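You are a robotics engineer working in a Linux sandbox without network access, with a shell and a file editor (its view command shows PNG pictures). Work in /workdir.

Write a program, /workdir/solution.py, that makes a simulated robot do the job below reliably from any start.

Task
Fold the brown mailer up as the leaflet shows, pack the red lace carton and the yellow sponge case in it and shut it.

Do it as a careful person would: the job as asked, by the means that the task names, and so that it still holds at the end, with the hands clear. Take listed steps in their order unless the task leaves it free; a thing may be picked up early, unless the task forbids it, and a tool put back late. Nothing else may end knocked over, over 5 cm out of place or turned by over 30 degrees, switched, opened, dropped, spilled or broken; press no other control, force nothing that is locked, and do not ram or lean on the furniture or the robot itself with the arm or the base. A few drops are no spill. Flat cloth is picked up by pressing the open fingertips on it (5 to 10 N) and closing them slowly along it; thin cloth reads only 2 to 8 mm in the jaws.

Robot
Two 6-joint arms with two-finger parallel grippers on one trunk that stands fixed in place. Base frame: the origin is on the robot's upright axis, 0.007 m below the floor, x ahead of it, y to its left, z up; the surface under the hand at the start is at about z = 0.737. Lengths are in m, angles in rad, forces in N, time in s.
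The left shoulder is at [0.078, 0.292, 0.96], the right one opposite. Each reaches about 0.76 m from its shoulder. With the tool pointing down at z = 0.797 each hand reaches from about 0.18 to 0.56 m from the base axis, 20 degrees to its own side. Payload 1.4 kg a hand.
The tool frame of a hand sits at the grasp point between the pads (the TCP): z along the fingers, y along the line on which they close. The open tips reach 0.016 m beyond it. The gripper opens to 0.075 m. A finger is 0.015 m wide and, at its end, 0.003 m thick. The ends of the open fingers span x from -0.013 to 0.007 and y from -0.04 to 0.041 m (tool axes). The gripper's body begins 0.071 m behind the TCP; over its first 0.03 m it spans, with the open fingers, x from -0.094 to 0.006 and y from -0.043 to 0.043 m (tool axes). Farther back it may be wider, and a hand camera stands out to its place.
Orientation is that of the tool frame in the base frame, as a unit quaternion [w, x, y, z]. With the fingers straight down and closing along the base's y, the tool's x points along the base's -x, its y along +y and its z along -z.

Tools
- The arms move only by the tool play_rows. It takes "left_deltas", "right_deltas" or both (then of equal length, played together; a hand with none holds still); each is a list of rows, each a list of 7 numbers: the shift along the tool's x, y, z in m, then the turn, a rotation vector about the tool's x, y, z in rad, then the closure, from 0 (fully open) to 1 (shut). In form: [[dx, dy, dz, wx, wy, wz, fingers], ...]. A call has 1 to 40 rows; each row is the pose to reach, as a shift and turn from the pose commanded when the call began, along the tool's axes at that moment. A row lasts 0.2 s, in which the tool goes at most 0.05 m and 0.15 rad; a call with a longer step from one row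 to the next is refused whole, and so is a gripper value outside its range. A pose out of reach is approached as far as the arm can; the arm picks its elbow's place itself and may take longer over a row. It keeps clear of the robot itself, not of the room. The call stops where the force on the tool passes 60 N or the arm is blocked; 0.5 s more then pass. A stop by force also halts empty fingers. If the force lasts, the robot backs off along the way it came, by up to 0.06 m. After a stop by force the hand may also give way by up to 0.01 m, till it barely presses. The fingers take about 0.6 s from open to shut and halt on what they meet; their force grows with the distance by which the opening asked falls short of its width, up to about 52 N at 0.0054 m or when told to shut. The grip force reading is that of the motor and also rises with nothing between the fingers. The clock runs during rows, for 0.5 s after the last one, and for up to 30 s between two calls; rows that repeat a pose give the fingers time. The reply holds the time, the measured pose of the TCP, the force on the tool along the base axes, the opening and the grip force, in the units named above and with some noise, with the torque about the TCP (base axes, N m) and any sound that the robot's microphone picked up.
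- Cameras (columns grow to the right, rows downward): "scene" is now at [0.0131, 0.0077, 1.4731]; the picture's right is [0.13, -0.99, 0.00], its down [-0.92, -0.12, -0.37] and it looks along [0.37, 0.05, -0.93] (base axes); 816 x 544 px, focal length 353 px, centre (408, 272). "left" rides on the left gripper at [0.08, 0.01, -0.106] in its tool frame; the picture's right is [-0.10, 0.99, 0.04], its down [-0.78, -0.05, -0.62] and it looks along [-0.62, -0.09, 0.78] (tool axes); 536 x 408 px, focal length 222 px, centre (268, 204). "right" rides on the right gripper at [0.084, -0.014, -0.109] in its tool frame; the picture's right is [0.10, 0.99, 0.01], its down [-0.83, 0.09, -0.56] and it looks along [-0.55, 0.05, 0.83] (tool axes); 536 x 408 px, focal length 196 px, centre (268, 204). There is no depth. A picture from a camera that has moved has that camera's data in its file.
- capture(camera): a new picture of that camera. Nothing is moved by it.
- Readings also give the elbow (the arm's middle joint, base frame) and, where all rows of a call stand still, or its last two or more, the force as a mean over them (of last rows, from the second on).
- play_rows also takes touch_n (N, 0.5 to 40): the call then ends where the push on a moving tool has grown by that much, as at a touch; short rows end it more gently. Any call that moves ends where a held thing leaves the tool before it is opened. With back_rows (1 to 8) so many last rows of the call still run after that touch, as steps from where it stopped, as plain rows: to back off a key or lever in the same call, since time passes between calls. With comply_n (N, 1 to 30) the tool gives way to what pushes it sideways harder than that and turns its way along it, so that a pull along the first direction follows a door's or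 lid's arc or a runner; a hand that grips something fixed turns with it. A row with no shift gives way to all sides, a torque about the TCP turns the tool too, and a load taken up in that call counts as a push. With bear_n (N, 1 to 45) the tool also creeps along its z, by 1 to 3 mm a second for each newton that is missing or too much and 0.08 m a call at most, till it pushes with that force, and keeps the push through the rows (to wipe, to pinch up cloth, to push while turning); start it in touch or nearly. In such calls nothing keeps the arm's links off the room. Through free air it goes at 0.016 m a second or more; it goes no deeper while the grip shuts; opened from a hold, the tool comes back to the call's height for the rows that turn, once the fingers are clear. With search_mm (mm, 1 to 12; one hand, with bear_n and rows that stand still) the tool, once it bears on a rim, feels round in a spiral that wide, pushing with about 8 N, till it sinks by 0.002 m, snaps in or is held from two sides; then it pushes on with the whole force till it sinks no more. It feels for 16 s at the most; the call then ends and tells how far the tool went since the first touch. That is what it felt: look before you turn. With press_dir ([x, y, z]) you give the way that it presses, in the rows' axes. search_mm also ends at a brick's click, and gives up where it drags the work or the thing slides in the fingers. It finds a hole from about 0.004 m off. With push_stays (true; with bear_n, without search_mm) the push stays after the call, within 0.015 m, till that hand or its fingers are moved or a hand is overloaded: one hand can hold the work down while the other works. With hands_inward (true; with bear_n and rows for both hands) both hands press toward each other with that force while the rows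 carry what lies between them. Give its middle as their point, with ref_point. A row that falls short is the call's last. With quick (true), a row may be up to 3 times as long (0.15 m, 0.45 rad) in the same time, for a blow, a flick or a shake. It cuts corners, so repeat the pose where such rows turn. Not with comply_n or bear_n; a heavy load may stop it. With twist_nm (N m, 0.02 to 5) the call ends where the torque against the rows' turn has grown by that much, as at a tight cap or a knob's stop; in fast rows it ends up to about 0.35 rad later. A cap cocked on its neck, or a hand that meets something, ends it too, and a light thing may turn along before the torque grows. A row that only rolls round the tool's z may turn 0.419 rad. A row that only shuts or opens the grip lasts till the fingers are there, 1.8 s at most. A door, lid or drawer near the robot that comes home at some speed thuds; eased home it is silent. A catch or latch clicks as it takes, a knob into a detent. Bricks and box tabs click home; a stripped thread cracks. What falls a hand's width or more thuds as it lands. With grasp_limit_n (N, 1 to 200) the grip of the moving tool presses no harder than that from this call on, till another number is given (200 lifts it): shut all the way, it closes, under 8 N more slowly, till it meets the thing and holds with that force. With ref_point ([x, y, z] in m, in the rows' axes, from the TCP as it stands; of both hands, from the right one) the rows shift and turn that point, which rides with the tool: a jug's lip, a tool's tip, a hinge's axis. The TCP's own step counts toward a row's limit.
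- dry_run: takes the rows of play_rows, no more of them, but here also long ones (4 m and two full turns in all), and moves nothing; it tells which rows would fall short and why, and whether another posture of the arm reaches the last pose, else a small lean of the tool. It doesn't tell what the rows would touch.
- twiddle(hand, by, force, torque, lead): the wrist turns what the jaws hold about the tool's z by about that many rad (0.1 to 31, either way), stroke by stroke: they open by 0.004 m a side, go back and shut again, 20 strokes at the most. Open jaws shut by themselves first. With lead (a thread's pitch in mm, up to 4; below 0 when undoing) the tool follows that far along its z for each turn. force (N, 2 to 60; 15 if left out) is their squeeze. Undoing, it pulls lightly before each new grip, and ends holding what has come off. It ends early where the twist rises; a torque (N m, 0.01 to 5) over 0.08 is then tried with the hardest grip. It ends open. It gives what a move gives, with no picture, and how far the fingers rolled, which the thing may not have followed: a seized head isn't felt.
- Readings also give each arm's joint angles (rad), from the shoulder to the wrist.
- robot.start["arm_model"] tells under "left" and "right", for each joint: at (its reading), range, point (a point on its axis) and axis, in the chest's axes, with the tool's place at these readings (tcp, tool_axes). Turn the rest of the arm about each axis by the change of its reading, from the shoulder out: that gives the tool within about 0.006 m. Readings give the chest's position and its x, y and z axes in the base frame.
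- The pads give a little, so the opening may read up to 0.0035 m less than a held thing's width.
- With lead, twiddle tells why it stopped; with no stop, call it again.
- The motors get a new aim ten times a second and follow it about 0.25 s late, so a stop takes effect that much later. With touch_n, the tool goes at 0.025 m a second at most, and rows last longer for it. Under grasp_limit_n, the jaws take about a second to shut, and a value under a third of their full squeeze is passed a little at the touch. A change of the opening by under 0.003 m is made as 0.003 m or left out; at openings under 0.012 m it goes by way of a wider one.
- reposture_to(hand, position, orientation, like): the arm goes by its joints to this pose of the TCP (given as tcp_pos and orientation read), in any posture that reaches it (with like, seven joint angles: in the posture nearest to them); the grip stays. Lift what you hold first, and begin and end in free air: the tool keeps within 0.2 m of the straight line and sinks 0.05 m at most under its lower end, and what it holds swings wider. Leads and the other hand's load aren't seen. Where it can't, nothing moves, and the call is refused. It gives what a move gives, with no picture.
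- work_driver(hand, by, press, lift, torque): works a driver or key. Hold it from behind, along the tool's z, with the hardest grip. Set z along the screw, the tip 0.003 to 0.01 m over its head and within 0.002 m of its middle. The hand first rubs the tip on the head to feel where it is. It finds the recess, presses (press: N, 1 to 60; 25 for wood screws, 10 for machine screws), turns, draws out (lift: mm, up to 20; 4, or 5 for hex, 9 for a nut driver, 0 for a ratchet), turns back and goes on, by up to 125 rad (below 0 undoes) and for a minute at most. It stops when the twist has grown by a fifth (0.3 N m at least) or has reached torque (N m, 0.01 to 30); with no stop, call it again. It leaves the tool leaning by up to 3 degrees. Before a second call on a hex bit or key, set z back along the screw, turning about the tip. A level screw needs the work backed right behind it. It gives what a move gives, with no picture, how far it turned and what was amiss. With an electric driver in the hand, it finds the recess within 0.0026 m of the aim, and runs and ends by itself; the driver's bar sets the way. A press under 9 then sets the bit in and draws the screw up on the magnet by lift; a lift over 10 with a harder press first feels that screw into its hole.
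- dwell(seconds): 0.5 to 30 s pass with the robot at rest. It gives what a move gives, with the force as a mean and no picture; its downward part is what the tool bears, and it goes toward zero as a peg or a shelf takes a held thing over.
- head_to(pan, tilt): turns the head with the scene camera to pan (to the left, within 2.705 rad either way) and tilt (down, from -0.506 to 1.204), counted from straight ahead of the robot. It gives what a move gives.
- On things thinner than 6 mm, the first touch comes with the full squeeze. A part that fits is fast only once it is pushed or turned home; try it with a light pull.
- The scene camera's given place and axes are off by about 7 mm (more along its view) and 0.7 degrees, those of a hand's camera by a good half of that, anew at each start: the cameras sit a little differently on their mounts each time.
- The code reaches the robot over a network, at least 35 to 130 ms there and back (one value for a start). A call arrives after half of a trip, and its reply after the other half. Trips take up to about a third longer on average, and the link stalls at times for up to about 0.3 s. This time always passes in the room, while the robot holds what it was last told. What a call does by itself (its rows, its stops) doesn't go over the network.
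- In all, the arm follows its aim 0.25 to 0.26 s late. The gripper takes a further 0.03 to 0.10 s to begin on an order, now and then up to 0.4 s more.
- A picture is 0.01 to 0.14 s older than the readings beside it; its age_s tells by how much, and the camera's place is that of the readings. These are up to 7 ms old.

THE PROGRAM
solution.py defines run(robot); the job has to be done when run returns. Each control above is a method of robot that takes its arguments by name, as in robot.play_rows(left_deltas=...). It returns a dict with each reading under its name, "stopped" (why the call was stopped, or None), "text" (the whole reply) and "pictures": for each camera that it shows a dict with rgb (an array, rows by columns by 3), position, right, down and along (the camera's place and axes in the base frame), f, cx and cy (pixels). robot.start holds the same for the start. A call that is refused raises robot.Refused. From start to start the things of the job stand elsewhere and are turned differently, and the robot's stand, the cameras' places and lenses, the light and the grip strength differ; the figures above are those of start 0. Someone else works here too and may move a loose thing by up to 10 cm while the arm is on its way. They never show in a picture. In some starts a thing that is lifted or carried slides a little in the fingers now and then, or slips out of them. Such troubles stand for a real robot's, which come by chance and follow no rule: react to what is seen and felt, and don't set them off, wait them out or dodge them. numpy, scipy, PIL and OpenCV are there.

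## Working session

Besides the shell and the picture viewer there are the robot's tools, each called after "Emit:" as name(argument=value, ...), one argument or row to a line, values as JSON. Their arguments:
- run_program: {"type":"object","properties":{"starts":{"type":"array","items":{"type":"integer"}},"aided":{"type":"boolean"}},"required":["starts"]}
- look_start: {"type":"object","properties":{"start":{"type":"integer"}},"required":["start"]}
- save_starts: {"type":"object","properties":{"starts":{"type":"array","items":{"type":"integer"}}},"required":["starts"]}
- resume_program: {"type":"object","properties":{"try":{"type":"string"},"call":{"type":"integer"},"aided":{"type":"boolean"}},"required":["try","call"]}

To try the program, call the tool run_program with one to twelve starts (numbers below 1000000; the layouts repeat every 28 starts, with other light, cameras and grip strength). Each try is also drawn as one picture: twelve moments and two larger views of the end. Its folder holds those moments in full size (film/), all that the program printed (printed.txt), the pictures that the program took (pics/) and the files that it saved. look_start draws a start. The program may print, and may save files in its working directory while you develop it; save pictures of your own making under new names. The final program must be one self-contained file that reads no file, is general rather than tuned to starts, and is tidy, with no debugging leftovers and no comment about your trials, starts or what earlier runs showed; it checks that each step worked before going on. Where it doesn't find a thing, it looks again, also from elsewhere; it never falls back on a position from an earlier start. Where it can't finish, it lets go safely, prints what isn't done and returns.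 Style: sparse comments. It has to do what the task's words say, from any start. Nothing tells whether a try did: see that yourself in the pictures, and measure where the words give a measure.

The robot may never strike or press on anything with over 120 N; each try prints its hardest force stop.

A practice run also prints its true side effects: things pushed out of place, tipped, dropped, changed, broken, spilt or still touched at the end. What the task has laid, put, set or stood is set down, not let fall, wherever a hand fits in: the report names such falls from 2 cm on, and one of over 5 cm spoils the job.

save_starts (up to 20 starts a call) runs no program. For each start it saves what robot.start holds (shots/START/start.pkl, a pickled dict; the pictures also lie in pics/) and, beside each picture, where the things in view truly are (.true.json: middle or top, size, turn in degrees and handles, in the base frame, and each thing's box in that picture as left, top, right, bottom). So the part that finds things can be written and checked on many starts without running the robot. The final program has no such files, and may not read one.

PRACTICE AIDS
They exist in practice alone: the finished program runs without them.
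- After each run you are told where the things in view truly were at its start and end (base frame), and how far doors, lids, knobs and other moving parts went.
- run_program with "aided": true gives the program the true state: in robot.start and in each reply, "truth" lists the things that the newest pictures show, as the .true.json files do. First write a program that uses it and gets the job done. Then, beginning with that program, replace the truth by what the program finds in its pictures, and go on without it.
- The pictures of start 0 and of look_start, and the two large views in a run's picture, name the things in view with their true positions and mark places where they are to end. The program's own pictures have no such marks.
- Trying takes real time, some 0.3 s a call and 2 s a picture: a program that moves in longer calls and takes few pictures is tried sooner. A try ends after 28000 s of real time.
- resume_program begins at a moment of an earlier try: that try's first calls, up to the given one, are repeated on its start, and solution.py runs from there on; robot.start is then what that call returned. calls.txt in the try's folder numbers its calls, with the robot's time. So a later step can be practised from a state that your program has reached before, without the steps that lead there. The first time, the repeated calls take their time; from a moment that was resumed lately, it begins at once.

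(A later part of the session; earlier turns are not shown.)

```bash
cd /workdir && cat src/g_pack.py src/h_close.py src/i_run.py src/z_dev.py dev/x.py dev/build.sh dev/log dev/show.py
```

```text
    def see_item(self, item, camera, frame, reach):
        return self.world.find_item(self.view(camera), item, frame, reach)

    def find_item(self, item):
        table = pose((400, 0, self.world.box[2, 3]))
        for spot in ((330, 190, 960), (470, 330, 930), (250, 330, 950)):
            self.arms.move(AHEAD, {h: [(np.multiply(spot, (s, 1, 1)), aim(0, 0, 15), 0)] for h, s in SIDE.items()}, 220)
            for camera in ("scene", *HANDS):
                place = self.see_item(item, camera, table, 600)
                if place is not None:
                    return place
        raise Failed(f"the {item} is nowhere in view")

    def is_packed(self, item, place):
        corners = [(x * ITEMS[item][0] / 2, y * ITEMS[item][1] / 2, 0) for x in (-1, 1) for y in (-1, 1)]
        return (abs(apply(inv(self.world.box) @ place, corners) - (0, 5, 0))[:, :2] < (88, 70)).all()

    def grasp_for(self, hand, place):
        """Of the two ways round, the one that the arm reaches best, with the camera away from the mailer."""
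        def merit(T):
            margin = min(joint_margin(joints_for(hand, pose((0, 0, z)) @ T @ inv(TIP))) for z in (0, 90))
            camera = apply(T, (84, 0, -125))
            spin = (SIDE[hand] * np.degrees(np.arctan2(-T[1, 0], -T[0, 0])) + 120) % 360 - 120
            return min(margin, 0.15) - abs(spin - 45) / 2000 - max(215 - camera[0], 0) / 300 - abs(T[2, 1]) / 4

        return max((place @ planar(0, 0, 0, turn) @ pose(R=lean(roll)) @ GRASP
                    for turn in (0, 180) for roll in (0, 12, -12)), key=merit)

    def carry(self, hand, stations, speed=150, settle=0, **options):
        path = [(T[:3, 3] + (0, 0, up), T[:3, :3], opening) for T, up, opening in stations]
        self.arms.move(np.eye(4), {hand: path}, speed, settle, **options)

    def pick(self, hand, item, place):
        for _ in range(3):
            self.carry(hand, [(self.grasp_for(hand, place), 80, MAX_OPENING)], 200, 2)
            was, place = place, self.see_item(item, hand, place, 130)
            if place is None:
                return False
            if np.linalg.norm(between(was, place)[:3]) < 25:
                break
        grasp = self.grasp_for(hand, place)
        self.carry(hand, [(grasp, 40, MAX_OPENING), (grasp, 0, MAX_OPENING)], 100)
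        self.carry(hand, [(grasp, 0, 0)], settle=5, grasp_limit_n=9)
        if abs(self.arms.width(hand) - ITEMS[item][0]) < 8:
            self.carry(hand, [(grasp, 85, 0)], 120)
            return True
        self.carry(hand, [(grasp, 0, MAX_OPENING), (grasp, 80, MAX_OPENING)])
        return False

    def put_in(self, hand, item):
        """Sets the held item down lengthwise in its half of the mailer, wherever it sits in the fingers."""
        R = GRASP[:3, :3]
        self.go(hand, [((215, -15, 93), R, 0), ((40, -5, 93), R, 0)], settle=1)
        if self.arms.width(hand) < 10:
            return
        tip = self.arms.tip(hand)
        held = self.see_item(item, hand, tip @ inv(GRASP), 40)
        offset = 0 if held is None else apply(GRASP @ inv(tip), held[:3, 3])[1]
        print('held', item, held is not None, offset)  # DEV
        y = np.clip(2 - offset, -20, 14) + self.lag(hand)[1]
        self.go(hand, [((40, y, 85), R, 0), ((40, y, 25), R, 0)], 100)
        self.go(hand, [((40, y, 9), R, 0)], 40)
        self.go(hand, [((40, y, 9), R, 60)], settle=2)
        self.go(hand, [((40, y - 8, 100), R, 60)], 100)

    def pack(self, item):
        for _ in range(5):
            self.survey()
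            place = self.see_item(item, "scene", self.world.box, 600)
            if place is None:
                place = self.find_item(item)
            print('item', item, (inv(self.world.box) @ place)[:2, 3])  # DEV
            if self.is_packed(item, place):
                return
            hand = "right" if (inv(self.world.box) @ place)[0, 3] > 0 else "left"
            if self.pick(hand, item, place):
                self.put_in(hand, item)
            self.leave(*HANDS)
            self.go(hand, [REST], grasp_limit_n=200)
        raise Failed(f"the {item} could not be put in")

    def pinch(self, hand, p, R, opening=36, approach=60):
        p = np.array(p, float)
        self.go(hand, [(p - approach * R[:, 2], R, opening), (p, R, opening)], 120)
        self.go(hand, [(p, R, 0)], settle=2)
        self.check_grip(hand, "card")

    def release(self, hand, opening=36, retreat=60):
        T = self.tip(hand)
        p, R = T[:3, 3], T[:3, :3]
        self.go(hand, [(p, R, self.arms.opening[hand]), (p, R, opening), (p, R, opening), (p - retreat * R[:, 2], R, opening)], 100)

    def crease_wing(self, hand, top):
        def finger(angle, radius=45, push=4, gap=1.5):
            R = rot([0, 0, -np.radians(min(angle, 90))]) @ aim(90, -40)
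            R = lean(np.interp(angle, (30, 90, 145), (0, 15, 20))) @ R
            normal = np.array([sind(angle), cosd(angle), 0])
            point = (97, 68, 150) + radius * np.array([cosd(angle), -sind(angle), 0]) + gap * normal
            return touching(point, normal, R), R, 0, -push * normal

        self.go(hand, [finger(0, 110, 0, 22), finger(0, 45, 0, 22)])
        self.go(hand, [finger(a) for a in np.linspace(10, 90, 6)], 50)
        self.go(hand, [finger(a) for a in np.linspace(100, top, 5)], 50, 25)
        self.go(hand, [finger(a, push=0) for a in (120, 95, 70)] + [finger(60, 90, 0, 30)], 80)

    def crease_tuck(self, hand, top):
        def holding(lid, tuck):
            T = panel_pose("tuck", {"back": 89, "lid": lid, "tuck": tuck})
            T = T @ pose((60, 288, 1.5), rot([-np.pi / 2, 0, 0]) @ aim(90, -42))
            return T[:3, 3], T[:3, :3], 0

        self.pinch(hand, *holding(0, 0)[:2], approach=50)
        self.go(hand, [holding(-0.28 * a, a) for a in np.linspace(15, top, 7)], 60, 5)
        self.go(hand, [holding(-10, 75), holding(10, 55)], 60)
        self.release(hand, retreat=50)

    def on_lid(self, angle, push=10, gap=0, x=-10, radius=40):
        T = panel_pose("lid", {"back": 89, "lid": angle})
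        R, normal = aim(90, -40), -T[:3, 2]
        return touching(apply(T, (x, 129.5 + radius, -gap)), normal, R), R, 0, -push * normal

    def on_tuck(self, lid, angle, push=4, gap=0, radius=25):
        T = panel_pose("tuck", {"back": 89, "lid": lid, "tuck": angle})
        R, normal = rot([np.radians(np.interp(lid + angle, (110, 180), (0, 28))), 0, 0]) @ aim(90, -40), -T[:3, 2]
        return touching(apply(T, (25, 259.2 + radius, -gap)), normal, R), R, 0, -push * normal

    def flat_finger(self, point, overhang, opening, slant, facing=1):
        """Sets the end of one finger's outer face at a point; the face looks along Y times facing."""
        R = rot([-facing * np.radians(overhang), 0, 0]) @ lean(slant) @ aim(90, 0, 15 * facing)
        return point - (opening / 2 + 3) * np.sign(facing * R[1, 1]) * R[:, 1] + 3.5 * R[:, 0], R, opening

    def fold_wing(self, hand):
        wing = hand + " wing"
        self.survey()
        for top in (156, 166, 174):
            self.go(HANDS, [HIGH])
            self.pinch(OTHER[hand], (64, 69, 180), aim(90, -52), approach=75)
            self.crease_wing(hand, top)
            self.release(OTHER[hand], retreat=75)
            self.go(HANDS, [((200, -30, 170), aim(90, -45), 0)])
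            if self.measure(wing, 88) > 83:
                return
        raise Failed(f"the {wing} springs back too far")

    def lower_lid(self):
        hand = self.near
        other = OTHER[hand]
        self.go(hand, [((130, 50, 230), aim(90, -45), 0)])
        self.pinch(other, (68, -67, 49), aim(90, -48))
        self.crease_tuck(hand, 105)
        self.go(hand, [((120, 20, 260), aim(90, -45, 15), 0), self.on_tuck(0, 55, 0, 25)])
        self.go(hand, [self.on_tuck(a, 60) for a in (0, 8, 15)], 40)
        self.release(other, retreat=90)
        self.go(other, [((170, -30, 150), aim(90, -40), 0)])
        self.go(hand, [self.on_tuck(a, 65) for a in (25, 35, 44, 52)], 40)
        self.go(other, [((160, 30, 160), aim(90, -40), 0), self.on_lid(50, 0, 25, 45, 80)])
        self.go(other, [self.on_lid(58, 3, 0, 45, 80)], 40)
        self.go(hand, [self.on_tuck(52, 60, 0, 20), SIDE_VIEW])
        self.go(other, [self.on_lid(a, 3, 0, 45, 80) for a in (68, 78, 84)], 40, 15)
        self.go(other, [self.on_lid(a, 0, 0, 45, 80) for a in (70, 55, 40)] + [((160, 60, 170), aim(90, -45), 0)], 60)
        self.survey({"lid": 52, "tuck": 52})
        if self.see_lid()[0] < 35:
            raise Failed("the lid does not come down")

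    def see_lid(self):
        folds = self.world.folds
        others = [{"lid": a, "tuck": t} for a in range(90, 19, -10) for t in (90, 55, 40, 70)]
        folds = self.survey({"lid": folds["lid"], "tuck": folds["tuck"]}, others, self.near)
        return folds["lid"], folds["tuck"]

    def tuck_in(self):
        """One finger bends the tuck back and takes it down behind the front wall; the other hand backs the mailer."""
        def horn(y, z, overhang=0, x=25):
            return self.flat_finger((x, y, z), overhang, 40, 25)

        def stop(x, y, z):
            return self.flat_finger((x, y, z), 5, 0, 58, -1)

        back = self.near
        hand = OTHER[back]
        _, y, z = apply(panel_pose("tuck", self.world.folds), (0, 316, 1.5))
        self.go_both({back: [((160, 60, 170), aim(90, -45), 0)], hand: [SIDE_VIEW]})
        self.go_both({back: [stop(40, 85, 100), stop(0, 81, 45), stop(-5, 71, 45)],
                      hand: [horn(y - 32, z + 34, 20, 60), horn(y - 19, z - 12, 20)]}, 100)
        for share in np.linspace(0, 1, 5):
            goal = horn(y - 2 + share * (-47 - y), z - 19 + share * (92 - z), 20 * (1 - share))
            self.insist({back: stop(-5, 71, 45), hand: goal})
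        for y in (-49, -44, -39):
            self.insist({back: stop(-5, 71, 45), hand: horn(y, 73)})
            self.insist({hand: horn(y, 56)})
            if self.arms.force(hand)[2] < 10:
                break
        for z in (45, 35):
            self.insist({hand: horn(y, z)})
        self.go_both({back: [stop(-5, 71, 45)], hand: [horn(y, 33)]}, 30)
        self.go(back, [stop(30, 78, 90), self.on_lid(68, 0, 30, 50, 80)], 80)
        self.go(back, [self.on_lid(a, 6, 0, 50, 80) for a in (68, 74)], 30)
        self.go(hand, [horn(y - 2, 45, -3), horn(y - 5, 57, -3), horn(y - 10, 70, -3), horn(-85, 90)], 30)
        self.go(hand, [horn(-95, 110, 10, 90), SIDE_VIEW])
        self.go(back, [self.on_lid(a, 7, 0, 50, 80) for a in (80, 86, 91)], 30, 15)
        self.go(back, [self.on_lid(90, 0, 40, 50, 80), SIDE_VIEW], 80)
        self.survey({"lid": 90, "tuck": 90})
        if self.see_lid()[0] < 86:
            raise Failed("the lid does not stay shut")

    def back_off(self):
        """Lets go and takes both hands clear."""
        for hand in HANDS:
            width = self.arms.width(hand)
            self.release(hand, min(width + 20, MAX_OPENING) if width > 0.9 else 0, 30)
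        self.leave(*HANDS)

    def steps(self):
        return [("find the mailer", self.find_blank),
                ("calibrate the hands", self.calibrate),
                ("square the blank up", self.square_up),
                *[(f"fold the {h} back ear", self.fold_back_ear, h) for h in HANDS],
                ("raise the back wall", self.start_walls),
                ("bring the mailer into reach", self.square_up),
                ("raise the front wall", self.fold_front),
                ("turn the front ears in", self.turn_front_ears),
                ("lock one side wall", self.first_side),
                ("lock the other side wall", self.second_side),
                *[(f"pack the {item}", self.pack, item) for item in ITEMS],
                *[(f"fold the {h} wing", self.fold_wing, h) for h in HANDS],
                ("fold the tuck and lower the lid", self.lower_lid),
                ("tuck the lid in", self.tuck_in)]


import pickle, time, os
np.set_printoptions(precision=1, suppress=True, linewidth=200)
DEV = dict(n=0, log=[], verbose=True, call=0, out=None)
_print = print
def print(*a, **k):
    k['file'] = DEV['out']; k['flush'] = True
    _print(*a, **k)
class Counted:
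    def __init__(s, r): s.r = r; s.start = r.start; s.Refused = r.Refused
    def __getattr__(s, n):
        def f(**k):
            out = getattr(s.r, n)(**k); DEV['call'] += 1
            return out
        return f
def dev_played(arms, rows):
    r = arms.reply
    DEV['log'].append(('play', DEV['call'], {k: v for k, v in r.items() if k != 'pictures'}, dict(arms.command), dict(arms.opening), arms.world.x.copy(), arms.world.P.copy()))
    extra = [l for l in r['text'].split('\n') if not l.startswith(('left_', 'right_', 'left joints', 'right joints', 'chest', 'head', 'time_s', 'stops so far'))]
    B = inv(arms.world.box)
    s = '#%d t%.0f' % (DEV['call'], r['time_s'])
    for h in HANDS:
        p = (B @ arms.tip(h))[:3, 3]; e = p - (B @ arms.target(h))[:3, 3]
        if h in rows or np.linalg.norm(e - DEV.get('e' + h, e)) > 1.5:
            DEV['e' + h] = e
            s += ' | %s %s e%s F%s w%.0f' % (h[0].upper() if h in rows else h[0], p.round(0).astype(int).tolist(), e.round(0).astype(int).tolist(), (B[:3, :3] @ r[h + '_contact_force']).round(0).astype(int).tolist(), arms.width(h))
    f = dev_names(r.get('truth', [])); was = DEV.setdefault('f', {})
    ch = {k: f[k] for k in CREASES if k in f and abs(f[k] - was.get(k, 0)) > 0.9}; was.update(ch)
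    for t in r.get('truth', []):
        if t['name'] == 'brown mailer':
            m = (t['centre'], t['yaw'], t['tilt'])
            if m != DEV.get('m'): s += ' BOX%s %s %s' % m
            DEV['m'] = m
    if DEV['verbose'] or extra: print(s.replace(', ', ','), dev_short(ch), *extra)
def dev_names(truth):
    return {t['name'].replace('brown mailer ', '').replace(' wall', '').replace('lid wing', 'wing').replace(' flap', ''): t['now'] for t in truth if 'now' in t}
def dev_draw(world, view, im=None, k=1):
    im = view.rgb.copy() if im is None else im
    C = world.camera(view)[0]
    poses = world.box @ panel_poses(world.folds)
    pts = np.einsum('nij,nj->ni', poses[EDGE_PANEL, :3, :3], EDGE_POINT) + poses[EDGE_PANEL, :3, 3]
    vis = first_hit(poses, C[:3, 3], pts)[0] > np.linalg.norm(pts - C[:3, 3], axis=1) - 4
    uv = view.project(C, pts[vis])
    for u in uv[view.shows(uv)]: cv2.circle(im, tuple(np.round((u + .5) * k - .5).astype(int)), 0 if k == 1 else 1, (0, 255, 255), -1)
    return im
def dev_seen(world, view, uv, agree):
    DEV['n'] += 1
    im = dev_draw(world, view)
    for u, a in zip(uv, agree): cv2.circle(im, tuple(np.round(u).astype(int)), 1, (255, 0, 255) if a else (255, 0, 0), -1)
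    cv2.imwrite('seen_%02d.jpg' % DEV['n'], im[..., ::-1])
    print('  seen', DEV['n'], view.camera, agree.sum(), 'of', len(uv), world.x[world.PLACE], dev_short({k: v for k, v in world.folds.items() if abs(v) > 1}))
def dev_short(f):
    return ' '.join('%s=%.0f' % (k.replace('left ', 'L').replace('right ', 'R').replace('front ear', 'fe').replace('back ear', 'be'), v) for k, v in f.items())
def dev_truth(r):
    if 'truth' not in r: return
    f = {}
    for t in r['truth']:
        n = t['name'].replace('brown mailer ', '').replace(' wall', '').replace('lid wing', 'wing').replace(' flap', '')
        if 'now' in t: f[n] = t['now']
        if n == 'brown mailer': print('  TRUE', t['centre'], t['yaw'], 'tilt', t['tilt'], end=' ')
    print(dev_short({k: f[k] for k in CREASES if k in f and abs(f[k]) > 0.6})); DEV.setdefault('f', {}).update(f)
    return f
def dev_run(robot, resume, body):
    DEV['out'] = open('log.txt', 'w')
    robot = Counted(robot)
    if resume:
        run, call = resume; DEV['call'] = call
        log = pickle.load(open('/workdir/runs/%s/log.pkl' % run, 'rb'))
        if run.startswith('006'): log = log[:1] + [(e[0], e[1] - 1, *e[2:]) for e in log[1:]]
        robot.start = log[0][3]
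    job = Job(robot)
    if resume:
        job.world.mount, job.world.hues = log[0][1:3]
        e = [e for e in log if e[0] == 'play' and e[1] <= call][-1]
        job.arms.command, job.arms.opening, job.arms.reply = dict(e[3]), dict(e[4]), e[2]
        if e[2]['stopped'] or run.startswith('048'): job.arms.command = {h: tcp_reading(e[2], h) for h in HANDS}
        for e in log[1:]:
            if e[1] <= call and e[0] == 'play': DEV.setdefault('f', {}).update(dev_names(e[2].get('truth', [])))
        e = [e for e in log[1:] if e[1] <= call][-1]
        job.world.x, job.world.P = e[-2].copy(), e[-1].copy()
    DEV['log'].append(('head', job.world.mount, job.world.hues, robot.start))
    if resume: DEV['log'] += [e for e in log[1:] if e[1] <= call and e[0] == 'play']
    try:
        body(job)
    except Exception:
        import traceback; print(''.join(l for l in traceback.format_exc().splitlines(True) if not l.strip().startswith(('~', '^'))))
    pickle.dump(DEV['log'], open('log.pkl', 'wb'))
def dev_tr(j, cam='scene'):
    v = j.view(cam); return v
def dev_f(j, cam):
    j.view(cam)
    r = DEV['log'][-1][3]
    return {t['name'].replace('brown mailer ', '').replace(' wall', '').replace('lid wing', 'wing').replace(' flap', ''): t['now'] for t in r['truth'] if 'now' in t}
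def dev_dry(robot, deltas):
    r = robot.dry_run(**deltas)
    if r['text'] not in DEV.setdefault('dry', set()): print('DRY', {k: v for k, v in r.items() if k != 'truth'})
    DEV['dry'].add(r['text'])
def dev_look(j, h):
    a = j.tip(h); j.look(h); b = j.tip(h)
    print('   tip moved', between(a, b)[:3], np.degrees(between(a, b)[3:]), 'play', j.world.x[j.world.PLAY][:3], np.degrees(j.world.x[j.world.PLAY][3:]))
def dev_sync(j):
    """believe the true folds, then look"""
    j.view('scene'); f = dict(DEV['f'])
    for k in CREASES: j.world.expect(k, f.get(k, 0), 0.5)
    j.world.loosen(4, 1.5); j.look('scene')
def body(j):
    for k,(name,f,*a) in enumerate(j.steps()):
        print('==',k,name,'after call',DEV['call']); DEV['step']=k
        f(*a)
    j.park(*HANDS); print('DONE')
def run(robot): dev_run(robot, None, body)
#!/bin/bash
# usage: build.sh exp.py
cd /workdir && cat src/a_geom.py src/b_model.py src/c_world.py src/d_motion.py src/e_job.py src/[f-y]_*.py src/z_dev.py dev/$1 > solution.py && python3 -m py_compile solution.py
#!/bin/bash
d=$(ls -d /workdir/runs/${1:-*} | tail -1); echo $d; cut -c1-260 $d/log.txt
#!/usr/bin/env python3
import sys,glob,os; sys.path.insert(0,'/workdir/dev')
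from util import *
# show.py [run] [slice] [cols] [scale] [seen]
a=sys.argv[1:]+[None]*5
run=sorted(glob.glob('/workdir/runs/'+(a[0] if a[0] not in (None,'-') else '*')))[-1]
fs=sorted(glob.glob(run+'/seen_*.jpg')) if a[4] else [f for f in sorted(glob.glob(run+'/pics/*.png')) if not os.path.basename(f).startswith('000')]
if a[1] and a[1]!='-': fs=eval('fs[%s]'%a[1]) if ':' in a[1] else [fs[int(i)] for i in a[1].split(',')]
ims=[]
for f in fs:
    im=cv2.imread(f)[...,::-1]
    im=im[20:428,140:676] if im.shape[1]>600 else im[::-1,::-1]
    k=float(a[3] or .75); im=cv2.resize(im,None,fx=k,fy=k,interpolation=cv2.INTER_AREA if k<1 else cv2.INTER_CUBIC)
    im=(255*(im/255.)**.8).astype(np.uint8)
    cv2.putText(im,os.path.basename(f)[:-4],(3,14),0,.5,(255,255,0),1); ims.append(im)
if ims: save('a.jpg',grid(ims,int(a[2] or 3)))
```

```bash
cd /workdir && dev/build.sh x.py && ls runs | tail -3
```

```text
055_start4
055_start5
055_start8
```

Emit:
run_program(
  starts=[13,4,8,26],
  aided=true,
)

```text
start 13: the program ran to its end; ended at 578 s after 297 calls; force stops 0; side effects: none; picture: runs/056_start13/film.png
truly, at the start (base frame, m): brown mailer middle [0.386, 0.013, 0.733], turned -95.0 degrees; red lace carton middle [0.41, 0.41, 0.741], turned 165.0 degrees; brown mailer inside top [0.39, 0.013, 0.735], turned -95.0 degrees; yellow sponge case middle [0.406, -0.316, 0.741], turned -24.0 degrees; brown mailer right front ear middle [0.278, -0.113, 0.733], turned to -0.0 degrees (shut 90.0, open 0.0); brown mailer left wall top middle [0.402, 0.187, 0.733], turned to 0.0 degrees (shut 90.0, open 0.0); brown mailer left outer wall middle [0.399, 0.152, 0.733], turned to 0.0 degrees (shut 90.0, open 0.0); brown mailer left front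 ear middle [0.302, 0.156, 0.733], turned to -0.0 degrees (shut 90.0, open 0.0); brown mailer right outer wall middle [0.374, -0.126, 0.733], turned to 0.0 degrees (shut 90.0, open 0.0); brown mailer left inner wall middle [0.405, 0.221, 0.733], turned to 0.0 degrees (shut 90.0, open 0.0); brown mailer right wall top middle [0.371, -0.161, 0.733], turned to 0.0 degrees (shut 90.0, open 0.0); brown mailer right inner wall middle [0.368, -0.195, 0.733], turned to 0.0 degrees (shut 90.0, open 0.0); brown mailer front wall middle [0.289, 0.022, 0.733], turned to 0.0 degrees (shut 90.0, open 0.0); brown mailer left back ear middle [0.495, 0.139, 0.733], turned to 0.0 degrees (shut 90.0, open 0.0); brown mailer right back ear middle [0.471, -0.13, 0.733], turned to 0.0 degrees (shut 90.0, open 0.0); brown mailer back wall middle [0.484, 0.004, 0.733], turned to -0.0 degrees (shut 90.0, open 0.0)
truly, at the end (base frame, m): brown mailer left wall top middle [0.379, 0.124, 0.797], turned to 85.5 degrees (shut 90.0, open 0.0); brown mailer right wall top middle [0.374, -0.087, 0.796], turned to 88.7 degrees (shut 90.0, open 0.0); brown mailer left lid wing middle [0.379, 0.116, 0.77], turned to 89.1 degrees (shut 90.0, open 0.0); brown mailer left outer wall middle [0.38, 0.127, 0.765], turned to 89.6 degrees (shut 90.0, open 0.0); brown mailer left inner wall middle [0.379, 0.12, 0.766], turned to 93.8 degrees (shut 90.0, open 0.0); brown mailer right lid wing middle [0.375, -0.079, 0.77], turned to 89.1 degrees (shut 90.0, open 0.0); brown mailer right outer wall middle [0.374, -0.09, 0.765], turned to 89.6 degrees (shut 90.0, open 0.0); brown mailer right inner wall middle [0.374, -0.083, 0.765], turned to 90.7 degrees (shut 90.0, open 0.0); brown mailer lid middle [0.378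, 0.019, 0.794], turned to 91.5 degrees (shut 90.0, open 0.0); brown mailer front wall middle [0.31, 0.02, 0.765], turned to 89.2 degrees (shut 90.0, open 0.0); brown mailer tuck flap middle [0.313, 0.02, 0.764], turned to 88.1 degrees (shut 90.0, open 0.0); brown mailer back wall middle [0.443, 0.017, 0.765], turned to 90.6 degrees (shut 90.0, open 0.0)
truly, parts that move: brown mailer right front ear turns from 90 (shut) to 0 (open) degrees: -0 at the start, -22.4 to 148.8 on the way, 89.6 at the end; brown mailer left wall top turns from 90 (shut) to 0 (open) degrees: 0 at the start, 0 to 99.2 on the way, 85.5 at the end; brown mailer left outer wall turns from 90 (shut) to 0 (open) degrees: 0 at the start, 0 to 90.4 on the way, 89.6 at the end; brown mailer left front ear turns from 90 (shut) to 0 (open) degrees: -0 at the start, -22.4 to 147.6 on the way, 89.6 at the end; brown mailer right outer wall turns from 90 (shut) to 0 (open) degrees: 0 at the start, -0.3 to 90.4 on the way, 89.6 at the end; brown mailer left inner wall turns from 90 (shut) to 0 (open) degrees: 0 at the start, 0 to 108.2 on the way, 93.8 at the end; brown mailer right wall top turns from 90 (shut) to 0 (open) degrees: 0 at the start, 0 to 90.7 on the way, 88.7 at the end; brown mailer right inner wall turns from 90 (shut) to 0 (open) degrees: 0 at the start, 0 to 111.7 on the way, 90.7 at the end

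start 4: the program ran to its end; ended at 18 s after 17 calls; force stops 0; side effects: none; picture: runs/056_start4/film.png
truly, at the start (base frame, m): brown mailer middle [0.458, -0.063, 0.737], turned -123.0 degrees; red lace carton middle [0.506, 0.242, 0.744], turned 134.0 degrees; brown mailer inside top [0.461, -0.065, 0.738], turned -123.0 degrees; yellow sponge case middle [0.483, -0.385, 0.744], turned 100.0 degrees; brown mailer right inner wall middle [0.344, -0.239, 0.737], turned to 0.0 degrees (shut 90.0, open 0.0); brown mailer right wall top middle [0.362, -0.21, 0.737], turned to 0.0 degrees (shut 90.0, open 0.0); brown mailer right outer wall middle [0.381, -0.18, 0.737], turned to 0.0 degrees (shut 90.0, open 0.0); brown mailer right back ear middle [0.465, -0.229, 0.737], turned to 0.0 degrees (shut 90.0, open 0.0)
truly, at the end (base frame, m): brown mailer middle [0.458, -0.063, 0.737], turned -123.0 degrees; red lace carton middle [0.506, 0.242, 0.744], turned 134.0 degrees; brown mailer inside top [0.461, -0.065, 0.738], turned -123.0 degrees; yellow sponge case middle [0.483, -0.385, 0.744], turned 100.0 degrees; brown mailer left front ear middle [0.45, 0.103, 0.737], turned to -0.0 degrees (shut 90.0, open 0.0); brown mailer right back ear middle [0.465, -0.229, 0.737], turned to 0.0 degrees (shut 90.0, open 0.0); brown mailer left outer wall middle [0.534, 0.055, 0.737], turned to 0.0 degrees (shut 90.0, open 0.0); brown mailer left wall top middle [0.553, 0.084, 0.737], turned to 0.0 degrees (shut 90.0, open 0.0); brown mailer left inner wall middle [0.571, 0.113, 0.737], turned to 0.0 degrees (shut 90.0, open 0.0); brown mailer right lid wing middle [0.556, -0.271, 0.737], turned to 0.0 degrees (shut 90.0, open 0.0);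 brown mailer right outer wall middle [0.381, -0.18, 0.737], turned to 0.0 degrees (shut 90.0, open 0.0); brown mailer right wall top middle [0.362, -0.21, 0.737], turned to 0.0 degrees (shut 90.0, open 0.0); brown mailer back wall middle [0.54, -0.116, 0.737], turned to -0.0 degrees (shut 90.0, open 0.0); brown mailer right inner wall middle [0.344, -0.239, 0.737], turned to 0.0 degrees (shut 90.0, open 0.0); brown mailer front wall middle [0.375, -0.01, 0.737], turned to 0.0 degrees (shut 90.0, open 0.0); brown mailer lid middle [0.621, -0.169, 0.737], turned to 0.0 degrees (shut 90.0, open 0.0)
truly, parts that move: brown mailer right inner wall turns from 90 (shut) to 0 (open) degrees: 0 at the start, 0 to 0 on the way, 0 at the end; brown mailer right wall top turns from 90 (shut) to 0 (open) degrees: 0 at the start, 0 to 0 on the way, 0 at the end; brown mailer right outer wall turns from 90 (shut) to 0 (open) degrees: 0 at the start, 0 to 0 on the way, 0 at the end; brown mailer right back ear turns from 90 (shut) to 0 (open) degrees: 0 at the start, 0 to 0 on the way, 0 at the end; brown mailer right front ear turns from 90 (shut) to 0 (open) degrees: -0 at the start, -0 to -0 on the way, -0 at the end; brown mailer right lid wing turns from 90 (shut) to 0 (open) degrees: 0 at the start, 0 to 0 on the way, 0 at the end; brown mailer left front ear turns from 90 (shut) to 0 (open) degrees: -0 at the start, -0 to -0 on the way, -0 at the end; brown mailer back wall turns from 90 (shut) to 0 (open) degrees: -0 at the start, -0 to -0 on the way, -0 at the end

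start 8: the program ran to its end; ended at 121 s after 62 calls; force stops 0; side effects: mailer right back ear is still touched; picture: runs/056_start8/film.png
truly, at the start (base frame, m): brown mailer middle [0.315, -0.047, 0.725], turned -94.0 degrees; red lace carton middle [0.389, 0.291, 0.733], turned -83.0 degrees; brown mailer inside top [0.319, -0.047, 0.727], turned -94.0 degrees; yellow sponge case middle [0.299, -0.406, 0.733], turned 11.0 degrees; brown mailer left outer wall middle [0.326, 0.093, 0.725], turned to 0.0 degrees (shut 90.0, open 0.0); brown mailer left wall top middle [0.329, 0.128, 0.725], turned to 0.0 degrees (shut 90.0, open 0.0); brown mailer left inner wall middle [0.331, 0.162, 0.725], turned to 0.0 degrees (shut 90.0, open 0.0); brown mailer left front ear middle [0.229, 0.095, 0.725], turned to -0.0 degrees (shut 90.0, open 0.0); brown mailer left back ear middle [0.422, 0.081, 0.725], turned to 0.0 degrees (shut 90.0, open 0.0); brown mailer right outer wall middle [0.305, -0.186, 0.725], turned to 0.0 degrees (shut 90.0, open 0.0); brown mailer right wall top middle [0.302, -0.221, 0.725], turned to 0.0 degrees (shut 90.0, open 0.0); brown mailer front wall middle [0.218, -0.039, 0.725], turned to 0.0 degrees (shut 90.0, open 0.0); brown mailer right front ear middle [0.209, -0.174, 0.725], turned to -0.0 degrees (shut 90.0, open 0.0); brown mailer back wall middle [0.413, -0.054, 0.725], turned to -0.0 degrees (shut 90.0, open 0.0); brown mailer right inner wall middle [0.3, -0.255, 0.725], turned to 0.0 degrees (shut 90.0, open 0.0); brown mailer right back ear middle [0.402, -0.188, 0.725], turned to 0.0 degrees (shut 90.0, open 0.0)
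truly, at the end (base frame, m): brown mailer middle [0.293, -0.043, 0.772], turned -95.0 degrees; red lace carton middle [0.389, 0.291, 0.733], turned -83.0 degrees; brown mailer inside top [0.295, -0.044, 0.775], turned -95.0 degrees; brown mailer right back ear middle [0.332, -0.152, 0.854], turned to 89.8 degrees (shut 90.0, open 0.0); brown mailer front wall middle [0.209, -0.037, 0.728], turned to 32.4 degrees (shut 90.0, open 0.0); brown mailer left front ear middle [0.221, 0.098, 0.729], turned to 0.2 degrees (shut 90.0, open 0.0); brown mailer left outer wall middle [0.304, 0.096, 0.771], turned to -0.3 degrees (shut 90.0, open 0.0); brown mailer right lid wing middle [0.415, -0.174, 0.914], turned to 0.0 degrees (shut 90.0, open 0.0); brown mailer right outer wall middle [0.281, -0.183, 0.772], turned to 0.8 degrees (shut 90.0, open 0.0); brown mailer back wall middle [0.365, -0.049, 0.837], turned to 14.6 degrees (shut 90.0, open 0.0); brown mailer right wall top middle [0.278, -0.218, 0.772], turned to 0.0 degrees (shut 90.0, open 0.0); brown mailer left wall top middle [0.307, 0.131, 0.771], turned to -0.0 degrees (shut 90.0, open 0.0); brown mailer lid middle [0.423, -0.054, 0.913], turned to 0.2 degrees (shut 90.0, open 0.0); brown mailer right inner wall middle [0.275, -0.252, 0.773], turned to -0.0 degrees (shut 90.0, open 0.0); brown mailer left back ear middle [0.349, 0.059, 0.854], turned to 85.9 degrees (shut 90.0, open 0.0); brown mailer left inner wall middle [0.31, 0.165, 0.771], turned to -0.0 degrees (shut 90.0, open 0.0)
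truly, parts that move: brown mailer left outer wall turns from 90 (shut) to 0 (open) degrees: 0 at the start, -0.3 to 6 on the way, -0.3 at the end; brown mailer left wall top turns from 90 (shut) to 0 (open) degrees: 0 at the start, 0 to 0 on the way, -0 at the end; brown mailer left inner wall turns from 90 (shut) to 0 (open) degrees: 0 at the start, 0 to 0 on the way, -0 at the end; brown mailer left front ear turns from 90 (shut) to 0 (open) degrees: -0 at the start, -0 to 0.2 on the way, 0.2 at the end; brown mailer left back ear turns from 90 (shut) to 0 (open) degrees: 0 at the start, 0 to 147.9 on the way, 85.9 at the end; brown mailer right outer wall turns from 90 (shut) to 0 (open) degrees: 0 at the start, 0 to 1.1 on the way, 0.8 at the end; brown mailer right wall top turns from 90 (shut) to 0 (open) degrees: 0 at the start, 0 to 0 on the way, 0 at the end; brown mailer front wall turns from 90 (shut) to 0 (open) degrees: 0 at the start, 0 to 45.8 on the way, 32.4 at the end

start 26: the program ran to its end; ended at 314 s after 155 calls; force stops 0; side effects: mailer right front ear is still touched; mailer left front ear is still touched; picture: runs/056_start26/film.png
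truly, at the start (base frame, m): brown mailer middle [0.359, -0.021, 0.725], turned -50.0 degrees; red lace carton middle [0.343, 0.351, 0.732], turned -39.0 degrees; brown mailer inside top [0.362, -0.019, 0.726], turned -50.0 degrees; yellow sponge case middle [0.404, -0.387, 0.732], turned -86.0 degrees; brown mailer right front ear middle [0.372, -0.187, 0.725], turned to -0.0 degrees (shut 90.0, open 0.0); brown mailer left back ear middle [0.346, 0.144, 0.725], turned to 0.0 degrees (shut 90.0, open 0.0); brown mailer left lid wing middle [0.431, 0.197, 0.725], turned to 0.0 degrees (shut 90.0, open 0.0); brown mailer right outer wall middle [0.449, -0.128, 0.725], turned to 0.0 degrees (shut 90.0, open 0.0); brown mailer right wall top middle [0.472, -0.155, 0.725], turned to 0.0 degrees (shut 90.0, open 0.0); brown mailer right inner wall middle [0.494, -0.181, 0.725], turned to 0.0 degrees (shut 90.0, open 0.0); brown mailer back wall middle [0.434, 0.042, 0.725], turned to -0.0 degrees (shut 90.0, open 0.0); brown mailer left outer wall middle [0.268, 0.086, 0.725], turned to 0.0 degrees (shut 90.0, open 0.0); brown mailer left wall top middle [0.246, 0.112, 0.725], turned to 0.0 degrees (shut 90.0, open 0.0); brown mailer lid middle [0.507, 0.104, 0.725], turned to 0.0 degrees (shut 90.0, open 0.0); brown mailer left inner wall middle [0.224, 0.139, 0.725], turned to 0.0 degrees (shut 90.0, open 0.0); brown mailer front wall middle [0.284, -0.084, 0.725], turned to 0.0 degrees (shut 90.0, open 0.0)
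truly, at the end (base frame, m): brown mailer middle [0.375, 0.007, 0.726], turned -81.0 degrees; red lace carton middle [0.343, 0.351, 0.732], turned -39.0 degrees; brown mailer inside top [0.379, 0.007, 0.727], turned -81.0 degrees; brown mailer left front ear middle [0.319, 0.106, 0.759], turned to 85.2 degrees (shut 90.0, open 0.0); brown mailer right front ear middle [0.347, -0.089, 0.757], turned to 121.7 degrees (shut 90.0, open 0.0); brown mailer left outer wall middle [0.352, 0.145, 0.727], turned to -0.0 degrees (shut 90.0, open 0.0); brown mailer right outer wall middle [0.398, -0.131, 0.725], turned to 0.6 degrees (shut 90.0, open 0.0); brown mailer left wall top middle [0.346, 0.179, 0.727], turned to 0.0 degrees (shut 90.0, open 0.0); brown mailer front wall middle [0.307, -0.005, 0.757], turned to 85.7 degrees (shut 90.0, open 0.0); brown mailer left back ear middle [0.429, 0.123, 0.769], turned to 87.7 degrees (shut 90.0, open 0.0); brown mailer right wall top middle [0.404, -0.166, 0.725], turned to 0.0 degrees (shut 90.0, open 0.0); brown mailer right back ear middle [0.464, -0.086, 0.767], turned to 87.6 degrees (shut 90.0, open 0.0); brown mailer left inner wall middle [0.341, 0.213, 0.728], turned to -0.0 degrees (shut 90.0, open 0.0); brown mailer right inner wall middle [0.409, -0.199, 0.725], turned to -0.0 degrees (shut 90.0, open 0.0); brown mailer back wall middle [0.465, 0.022, 0.745], turned to 37.7 degrees (shut 90.0, open 0.0); brown mailer left lid wing middle [0.522, 0.153, 0.806], turned to 0.0 degrees (shut 90.0, open 0.0)
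truly, parts that move: brown mailer right front ear turns from 90 (shut) to 0 (open) degrees: -0 at the start, -26.8 to 121.7 on the way, 121.7 at the end; brown mailer left back ear turns from 90 (shut) to 0 (open) degrees: 0 at the start, 0 to 151 on the way, 87.7 at the end; brown mailer left lid wing turns from 90 (shut) to 0 (open) degrees: 0 at the start, 0 to 0 on the way, 0 at the end; brown mailer right outer wall turns from 90 (shut) to 0 (open) degrees: 0 at the start, -0.4 to 6.4 on the way, 0.6 at the end; brown mailer right wall top turns from 90 (shut) to 0 (open) degrees: 0 at the start, 0 to 0 on the way, 0 at the end; brown mailer right inner wall turns from 90 (shut) to 0 (open) degrees: 0 at the start, 0 to 0 on the way, -0 at the end; brown mailer back wall turns from 90 (shut) to 0 (open) degrees: -0 at the start, -0 to 86.9 on the way, 37.7 at the end; brown mailer left outer wall turns from 90 (shut) to 0 (open) degrees: 0 at the start, 0 to 0.9 on the way, -0 at the end
solution.py:510: RuntimeWarning: overflow encountered in multiply
  room, support = (plan.cell * cv2.distanceTransform(m, cv2.DIST_L2, 3) for m in (free, top))
```

View /workdir/runs/056_start13/film.png

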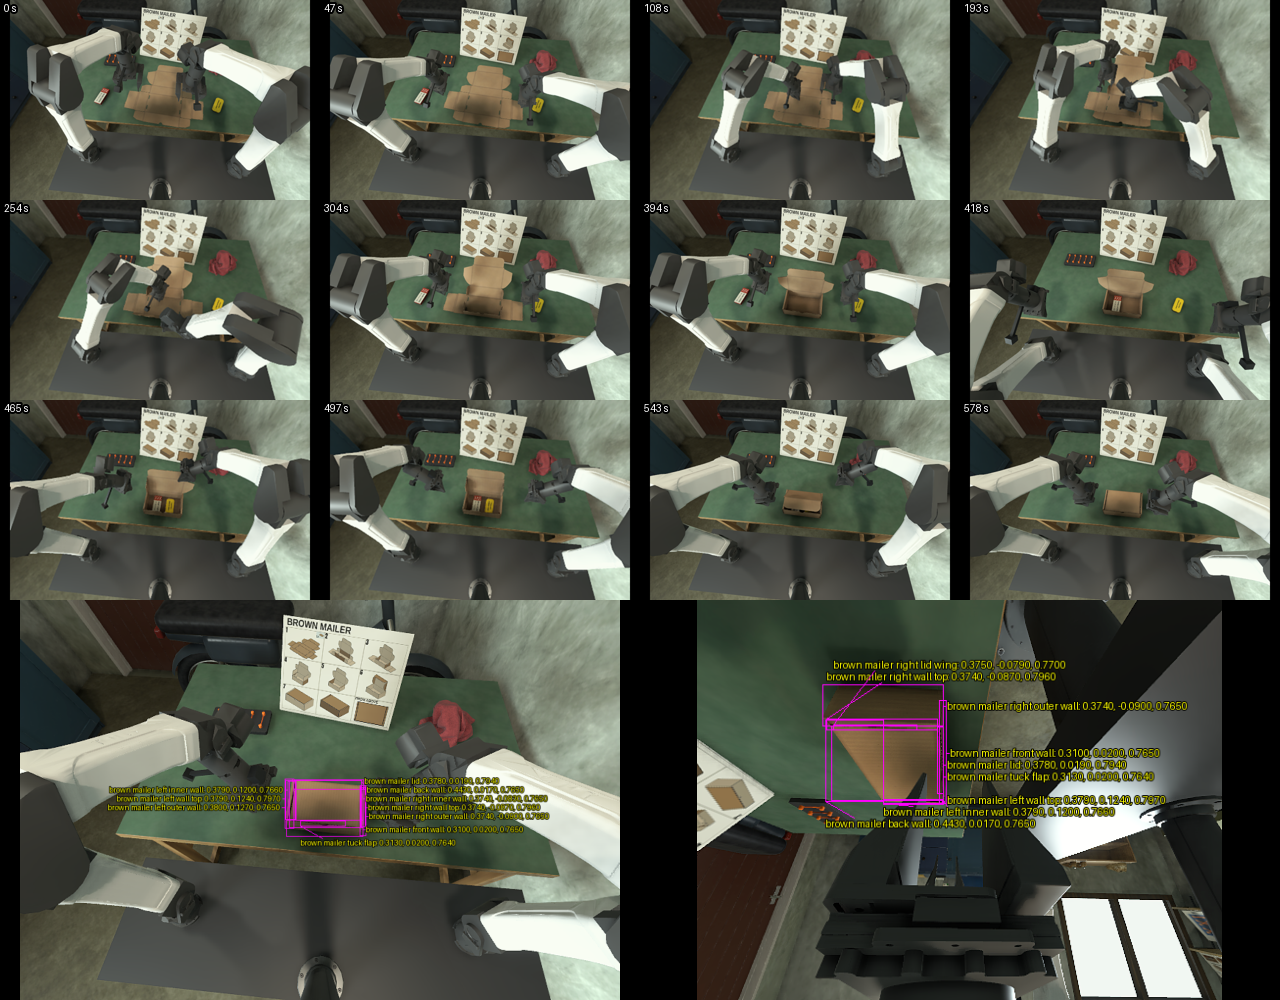

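```bash
cd /workdir && for s in 4 8 26; do echo "=== $s"; grep -E "^==|goal|MOVED" runs/056_start$s/log.txt; tail -n 28 runs/056_start$s/log.txt | cut -c1-220 | grep -v "^    "; done
```

```text
=== 4
== 0 find the mailer after call 0
== 1 calibrate the hands after call 2
== 2 square the blank up after call 17
  TRUE [0.458, -0.063, 0.737] -123.0 tilt 0 
  seen 9 right 144 of 153 [ 465.3  -55.8  737.3 -122.3] 
#15 t17 | L [-137,-68,85] e[0,1,0] F[0,2,0] w0 | R [117,92,85] e[0,0,0] F[3,-7,1] w0 
  TRUE [0.458, -0.063, 0.737] -123.0 tilt 0 
  seen 10 left 220 of 324 [ 465.3  -56.   736.9 -122.3] 
  TRUE [0.458, -0.063, 0.737] -123.0 tilt 0 
  seen 11 right 214 of 284 [ 465.8  -55.1  735.5 -122.3] 
== 2 square the blank up after call 17
Traceback (most recent call last):
  File "solution.py", line 1333, in dev_run
  File "solution.py", line 1358, in body
  File "solution.py", line 805, in square_up
  File "solution.py", line 724, in leave
  File "solution.py", line 699, in go_both
  File "solution.py", line 624, in move
  File "solution.py", line 361, in command_for
  File "solution.py", line 355, in true_tcp
<run_path>.Failed: a pose is out of the left arm's reach

=== 8
== 0 find the mailer after call 0
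== 1 calibrate the hands after call 2
== 2 square the blank up after call 17
goal [322.  -45.  723.6 -90. ]
== 3 fold the left back ear after call 20
== 4 fold the right back ear after call 37
== 5 raise the back wall after call 54
== 5 raise the back wall after call 54
  TRUE [0.312, -0.046, 0.726] -94.0 tilt 0 Lbe=86 Rbe=86
  seen 19 scene 264 of 354 [318.9 -48.5 723.2 -94.6] front=-1 tuck=-1 Lbe=87 Rfe=1 Rbe=88
#56 t106 | L [-58,-83,12] e[2,-1,0] F[-3,-2,2] w0 
#57 t108 | L [-62,-84,1] e[4,5,9] F[0,-1,28] w0 
#58 t111 | R [106,104,38] e[1,3,2] F[-1,-1,2] w40 
#59 t112 | R [106,104,38] e[1,2,1] F[0,-2,2] w2 Rbe=91
#60 t119 | R [106,21,150] e[1,1,1] F[-2,4,-1] w2 BOX[0.292,-0.045,0.773] -94.0 46 front=46 back=2 Louter=6 Router=1
#61 t120 | L [-60,-83,24] e[0,-1,-1] F[0,0,-4] w0 BOX[0.29,-0.044,0.778] -95.0 41 front=32 back=8 Louter=-0
#62 t121 | R [104,25,141] e[-1,-34,90] F[1,1,6] w2 BOX[0.293,-0.043,0.772] -95.0 38 back=14 right hand out of reach, approached as far as the arm can: row 2 (row 2: the arm would meet the robot's body; short by 0.006 m a
Traceback (most recent call last):
  File "solution.py", line 1333, in dev_run
  File "solution.py", line 1358, in body
  File "solution.py", line 877, in start_walls
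  File "solution.py", line 687, in go
  File "solution.py", line 699, in go_both
  File "solution.py", line 627, in move
  File "solution.py", line 649, in play
<run_path>.Failed: a move fell short: out of reach

=== 26
== 0 find the mailer after call 0
== 1 calibrate the hands after call 2
== 2 square the blank up after call 17
goal [378.    0.  724.9 -90. ]
  MOVED 0.9567557573318481 [-12 -12   0  30]
  MOVED 0.9578881859779358 [-8  0  0 21]
  MOVED 0.9635998606681824 [-4  4  0 15]
== 3 fold the left back ear after call 53
== 4 fold the right back ear after call 70
== 5 raise the back wall after call 87
== 6 bring the mailer into reach after call 111
goal [378.    0.  724.2 -90. ]
  MOVED 0.9545283317565918 [-4  0  0 12]
  MOVED 0.9411898255348206 [-4  0  0 12]
  MOVED 0.9445403218269348 [-4  4  0  9]
== 7 raise the front wall after call 139
== 8 turn the front ears in after call 150
#147 t286 | R [71,-105,90] e[1,2,0] F[-2,-2,-4] w0 front=84 Lfe=-10 Rfe=-10
#148 t289 | R [214,-9,109] e[-1,1,-1] F[1,-6,-1] w0 
#149 t292 | L [-214,-11,110] e[1,-1,0] F[3,4,-1] w0 BOX[0.374,0.006,0.725] -80.0 0 
  TRUE [0.374, 0.006, 0.725] -80.0 tilt 0 Lfe=-10 Lbe=88 Rfe=-10 Rbe=88
  seen 32 scene 321 of 423 [373.9   1.7 724.2 -80.4] front=76 back=42 lid=-3 tuck=-2 Lfe=-2 Lbe=88 Lwing=-2 Louter=-2 Ltop=3 Rfe=-2 Rbe=88 Rwing=-4 Router=-2 Rtop=2
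== 8 turn the front ears in after call 150
#151 t296 | L [-141,-63,38] e[-1,0,0] F[0,-2,1] w60 | R [139,-63,39] e[-1,1,1] F[0,-1,2] w60 
#152 t298 | L [-141,-65,37] e[-2,-1,-1] F[-2,-3,1] w2 | R [138,-63,39] e[-1,0,0] F[1,0,1] w2 BOX[0.375,0.007,0.725] -80.0 0 back=37 Lfe=10 Rfe=10
#153 t307 | L [-76,-50,40] e[-1,2,0] F[-2,1,1] w2 | r [140,-65,39] e[0,-1,1] F[3,-1,-1] w2 BOX[0.377,0.004,0.726] -82.0 1 front=86 Lfe=147 Rfe=11
#154 t310 | L [-109,-35,40] e[-1,0,0] F[2,3,-1] w2 BOX[0.375,0.006,0.726] -81.0 0 Lfe=85 Rfe=10
#155 t314 | R [85,-40,42] e[10,12,3] F[2,-4,3] w2 BOX[0.375,0.007,0.726] -81.0 1 Rfe=122 right hand out of reach, approached as far as the arm can: row 17 (row 17: the arm would meet the other arm; short by 0.004 m and 0
Traceback (most recent call last):
  File "solution.py", line 1333, in dev_run
  File "solution.py", line 1358, in body
  File "solution.py", line 927, in turn_front_ears
  File "solution.py", line 687, in go
  File "solution.py", line 699, in go_both
  File "solution.py", line 627, in move
  File "solution.py", line 649, in play
<run_path>.Failed: a move fell short: out of reach
```

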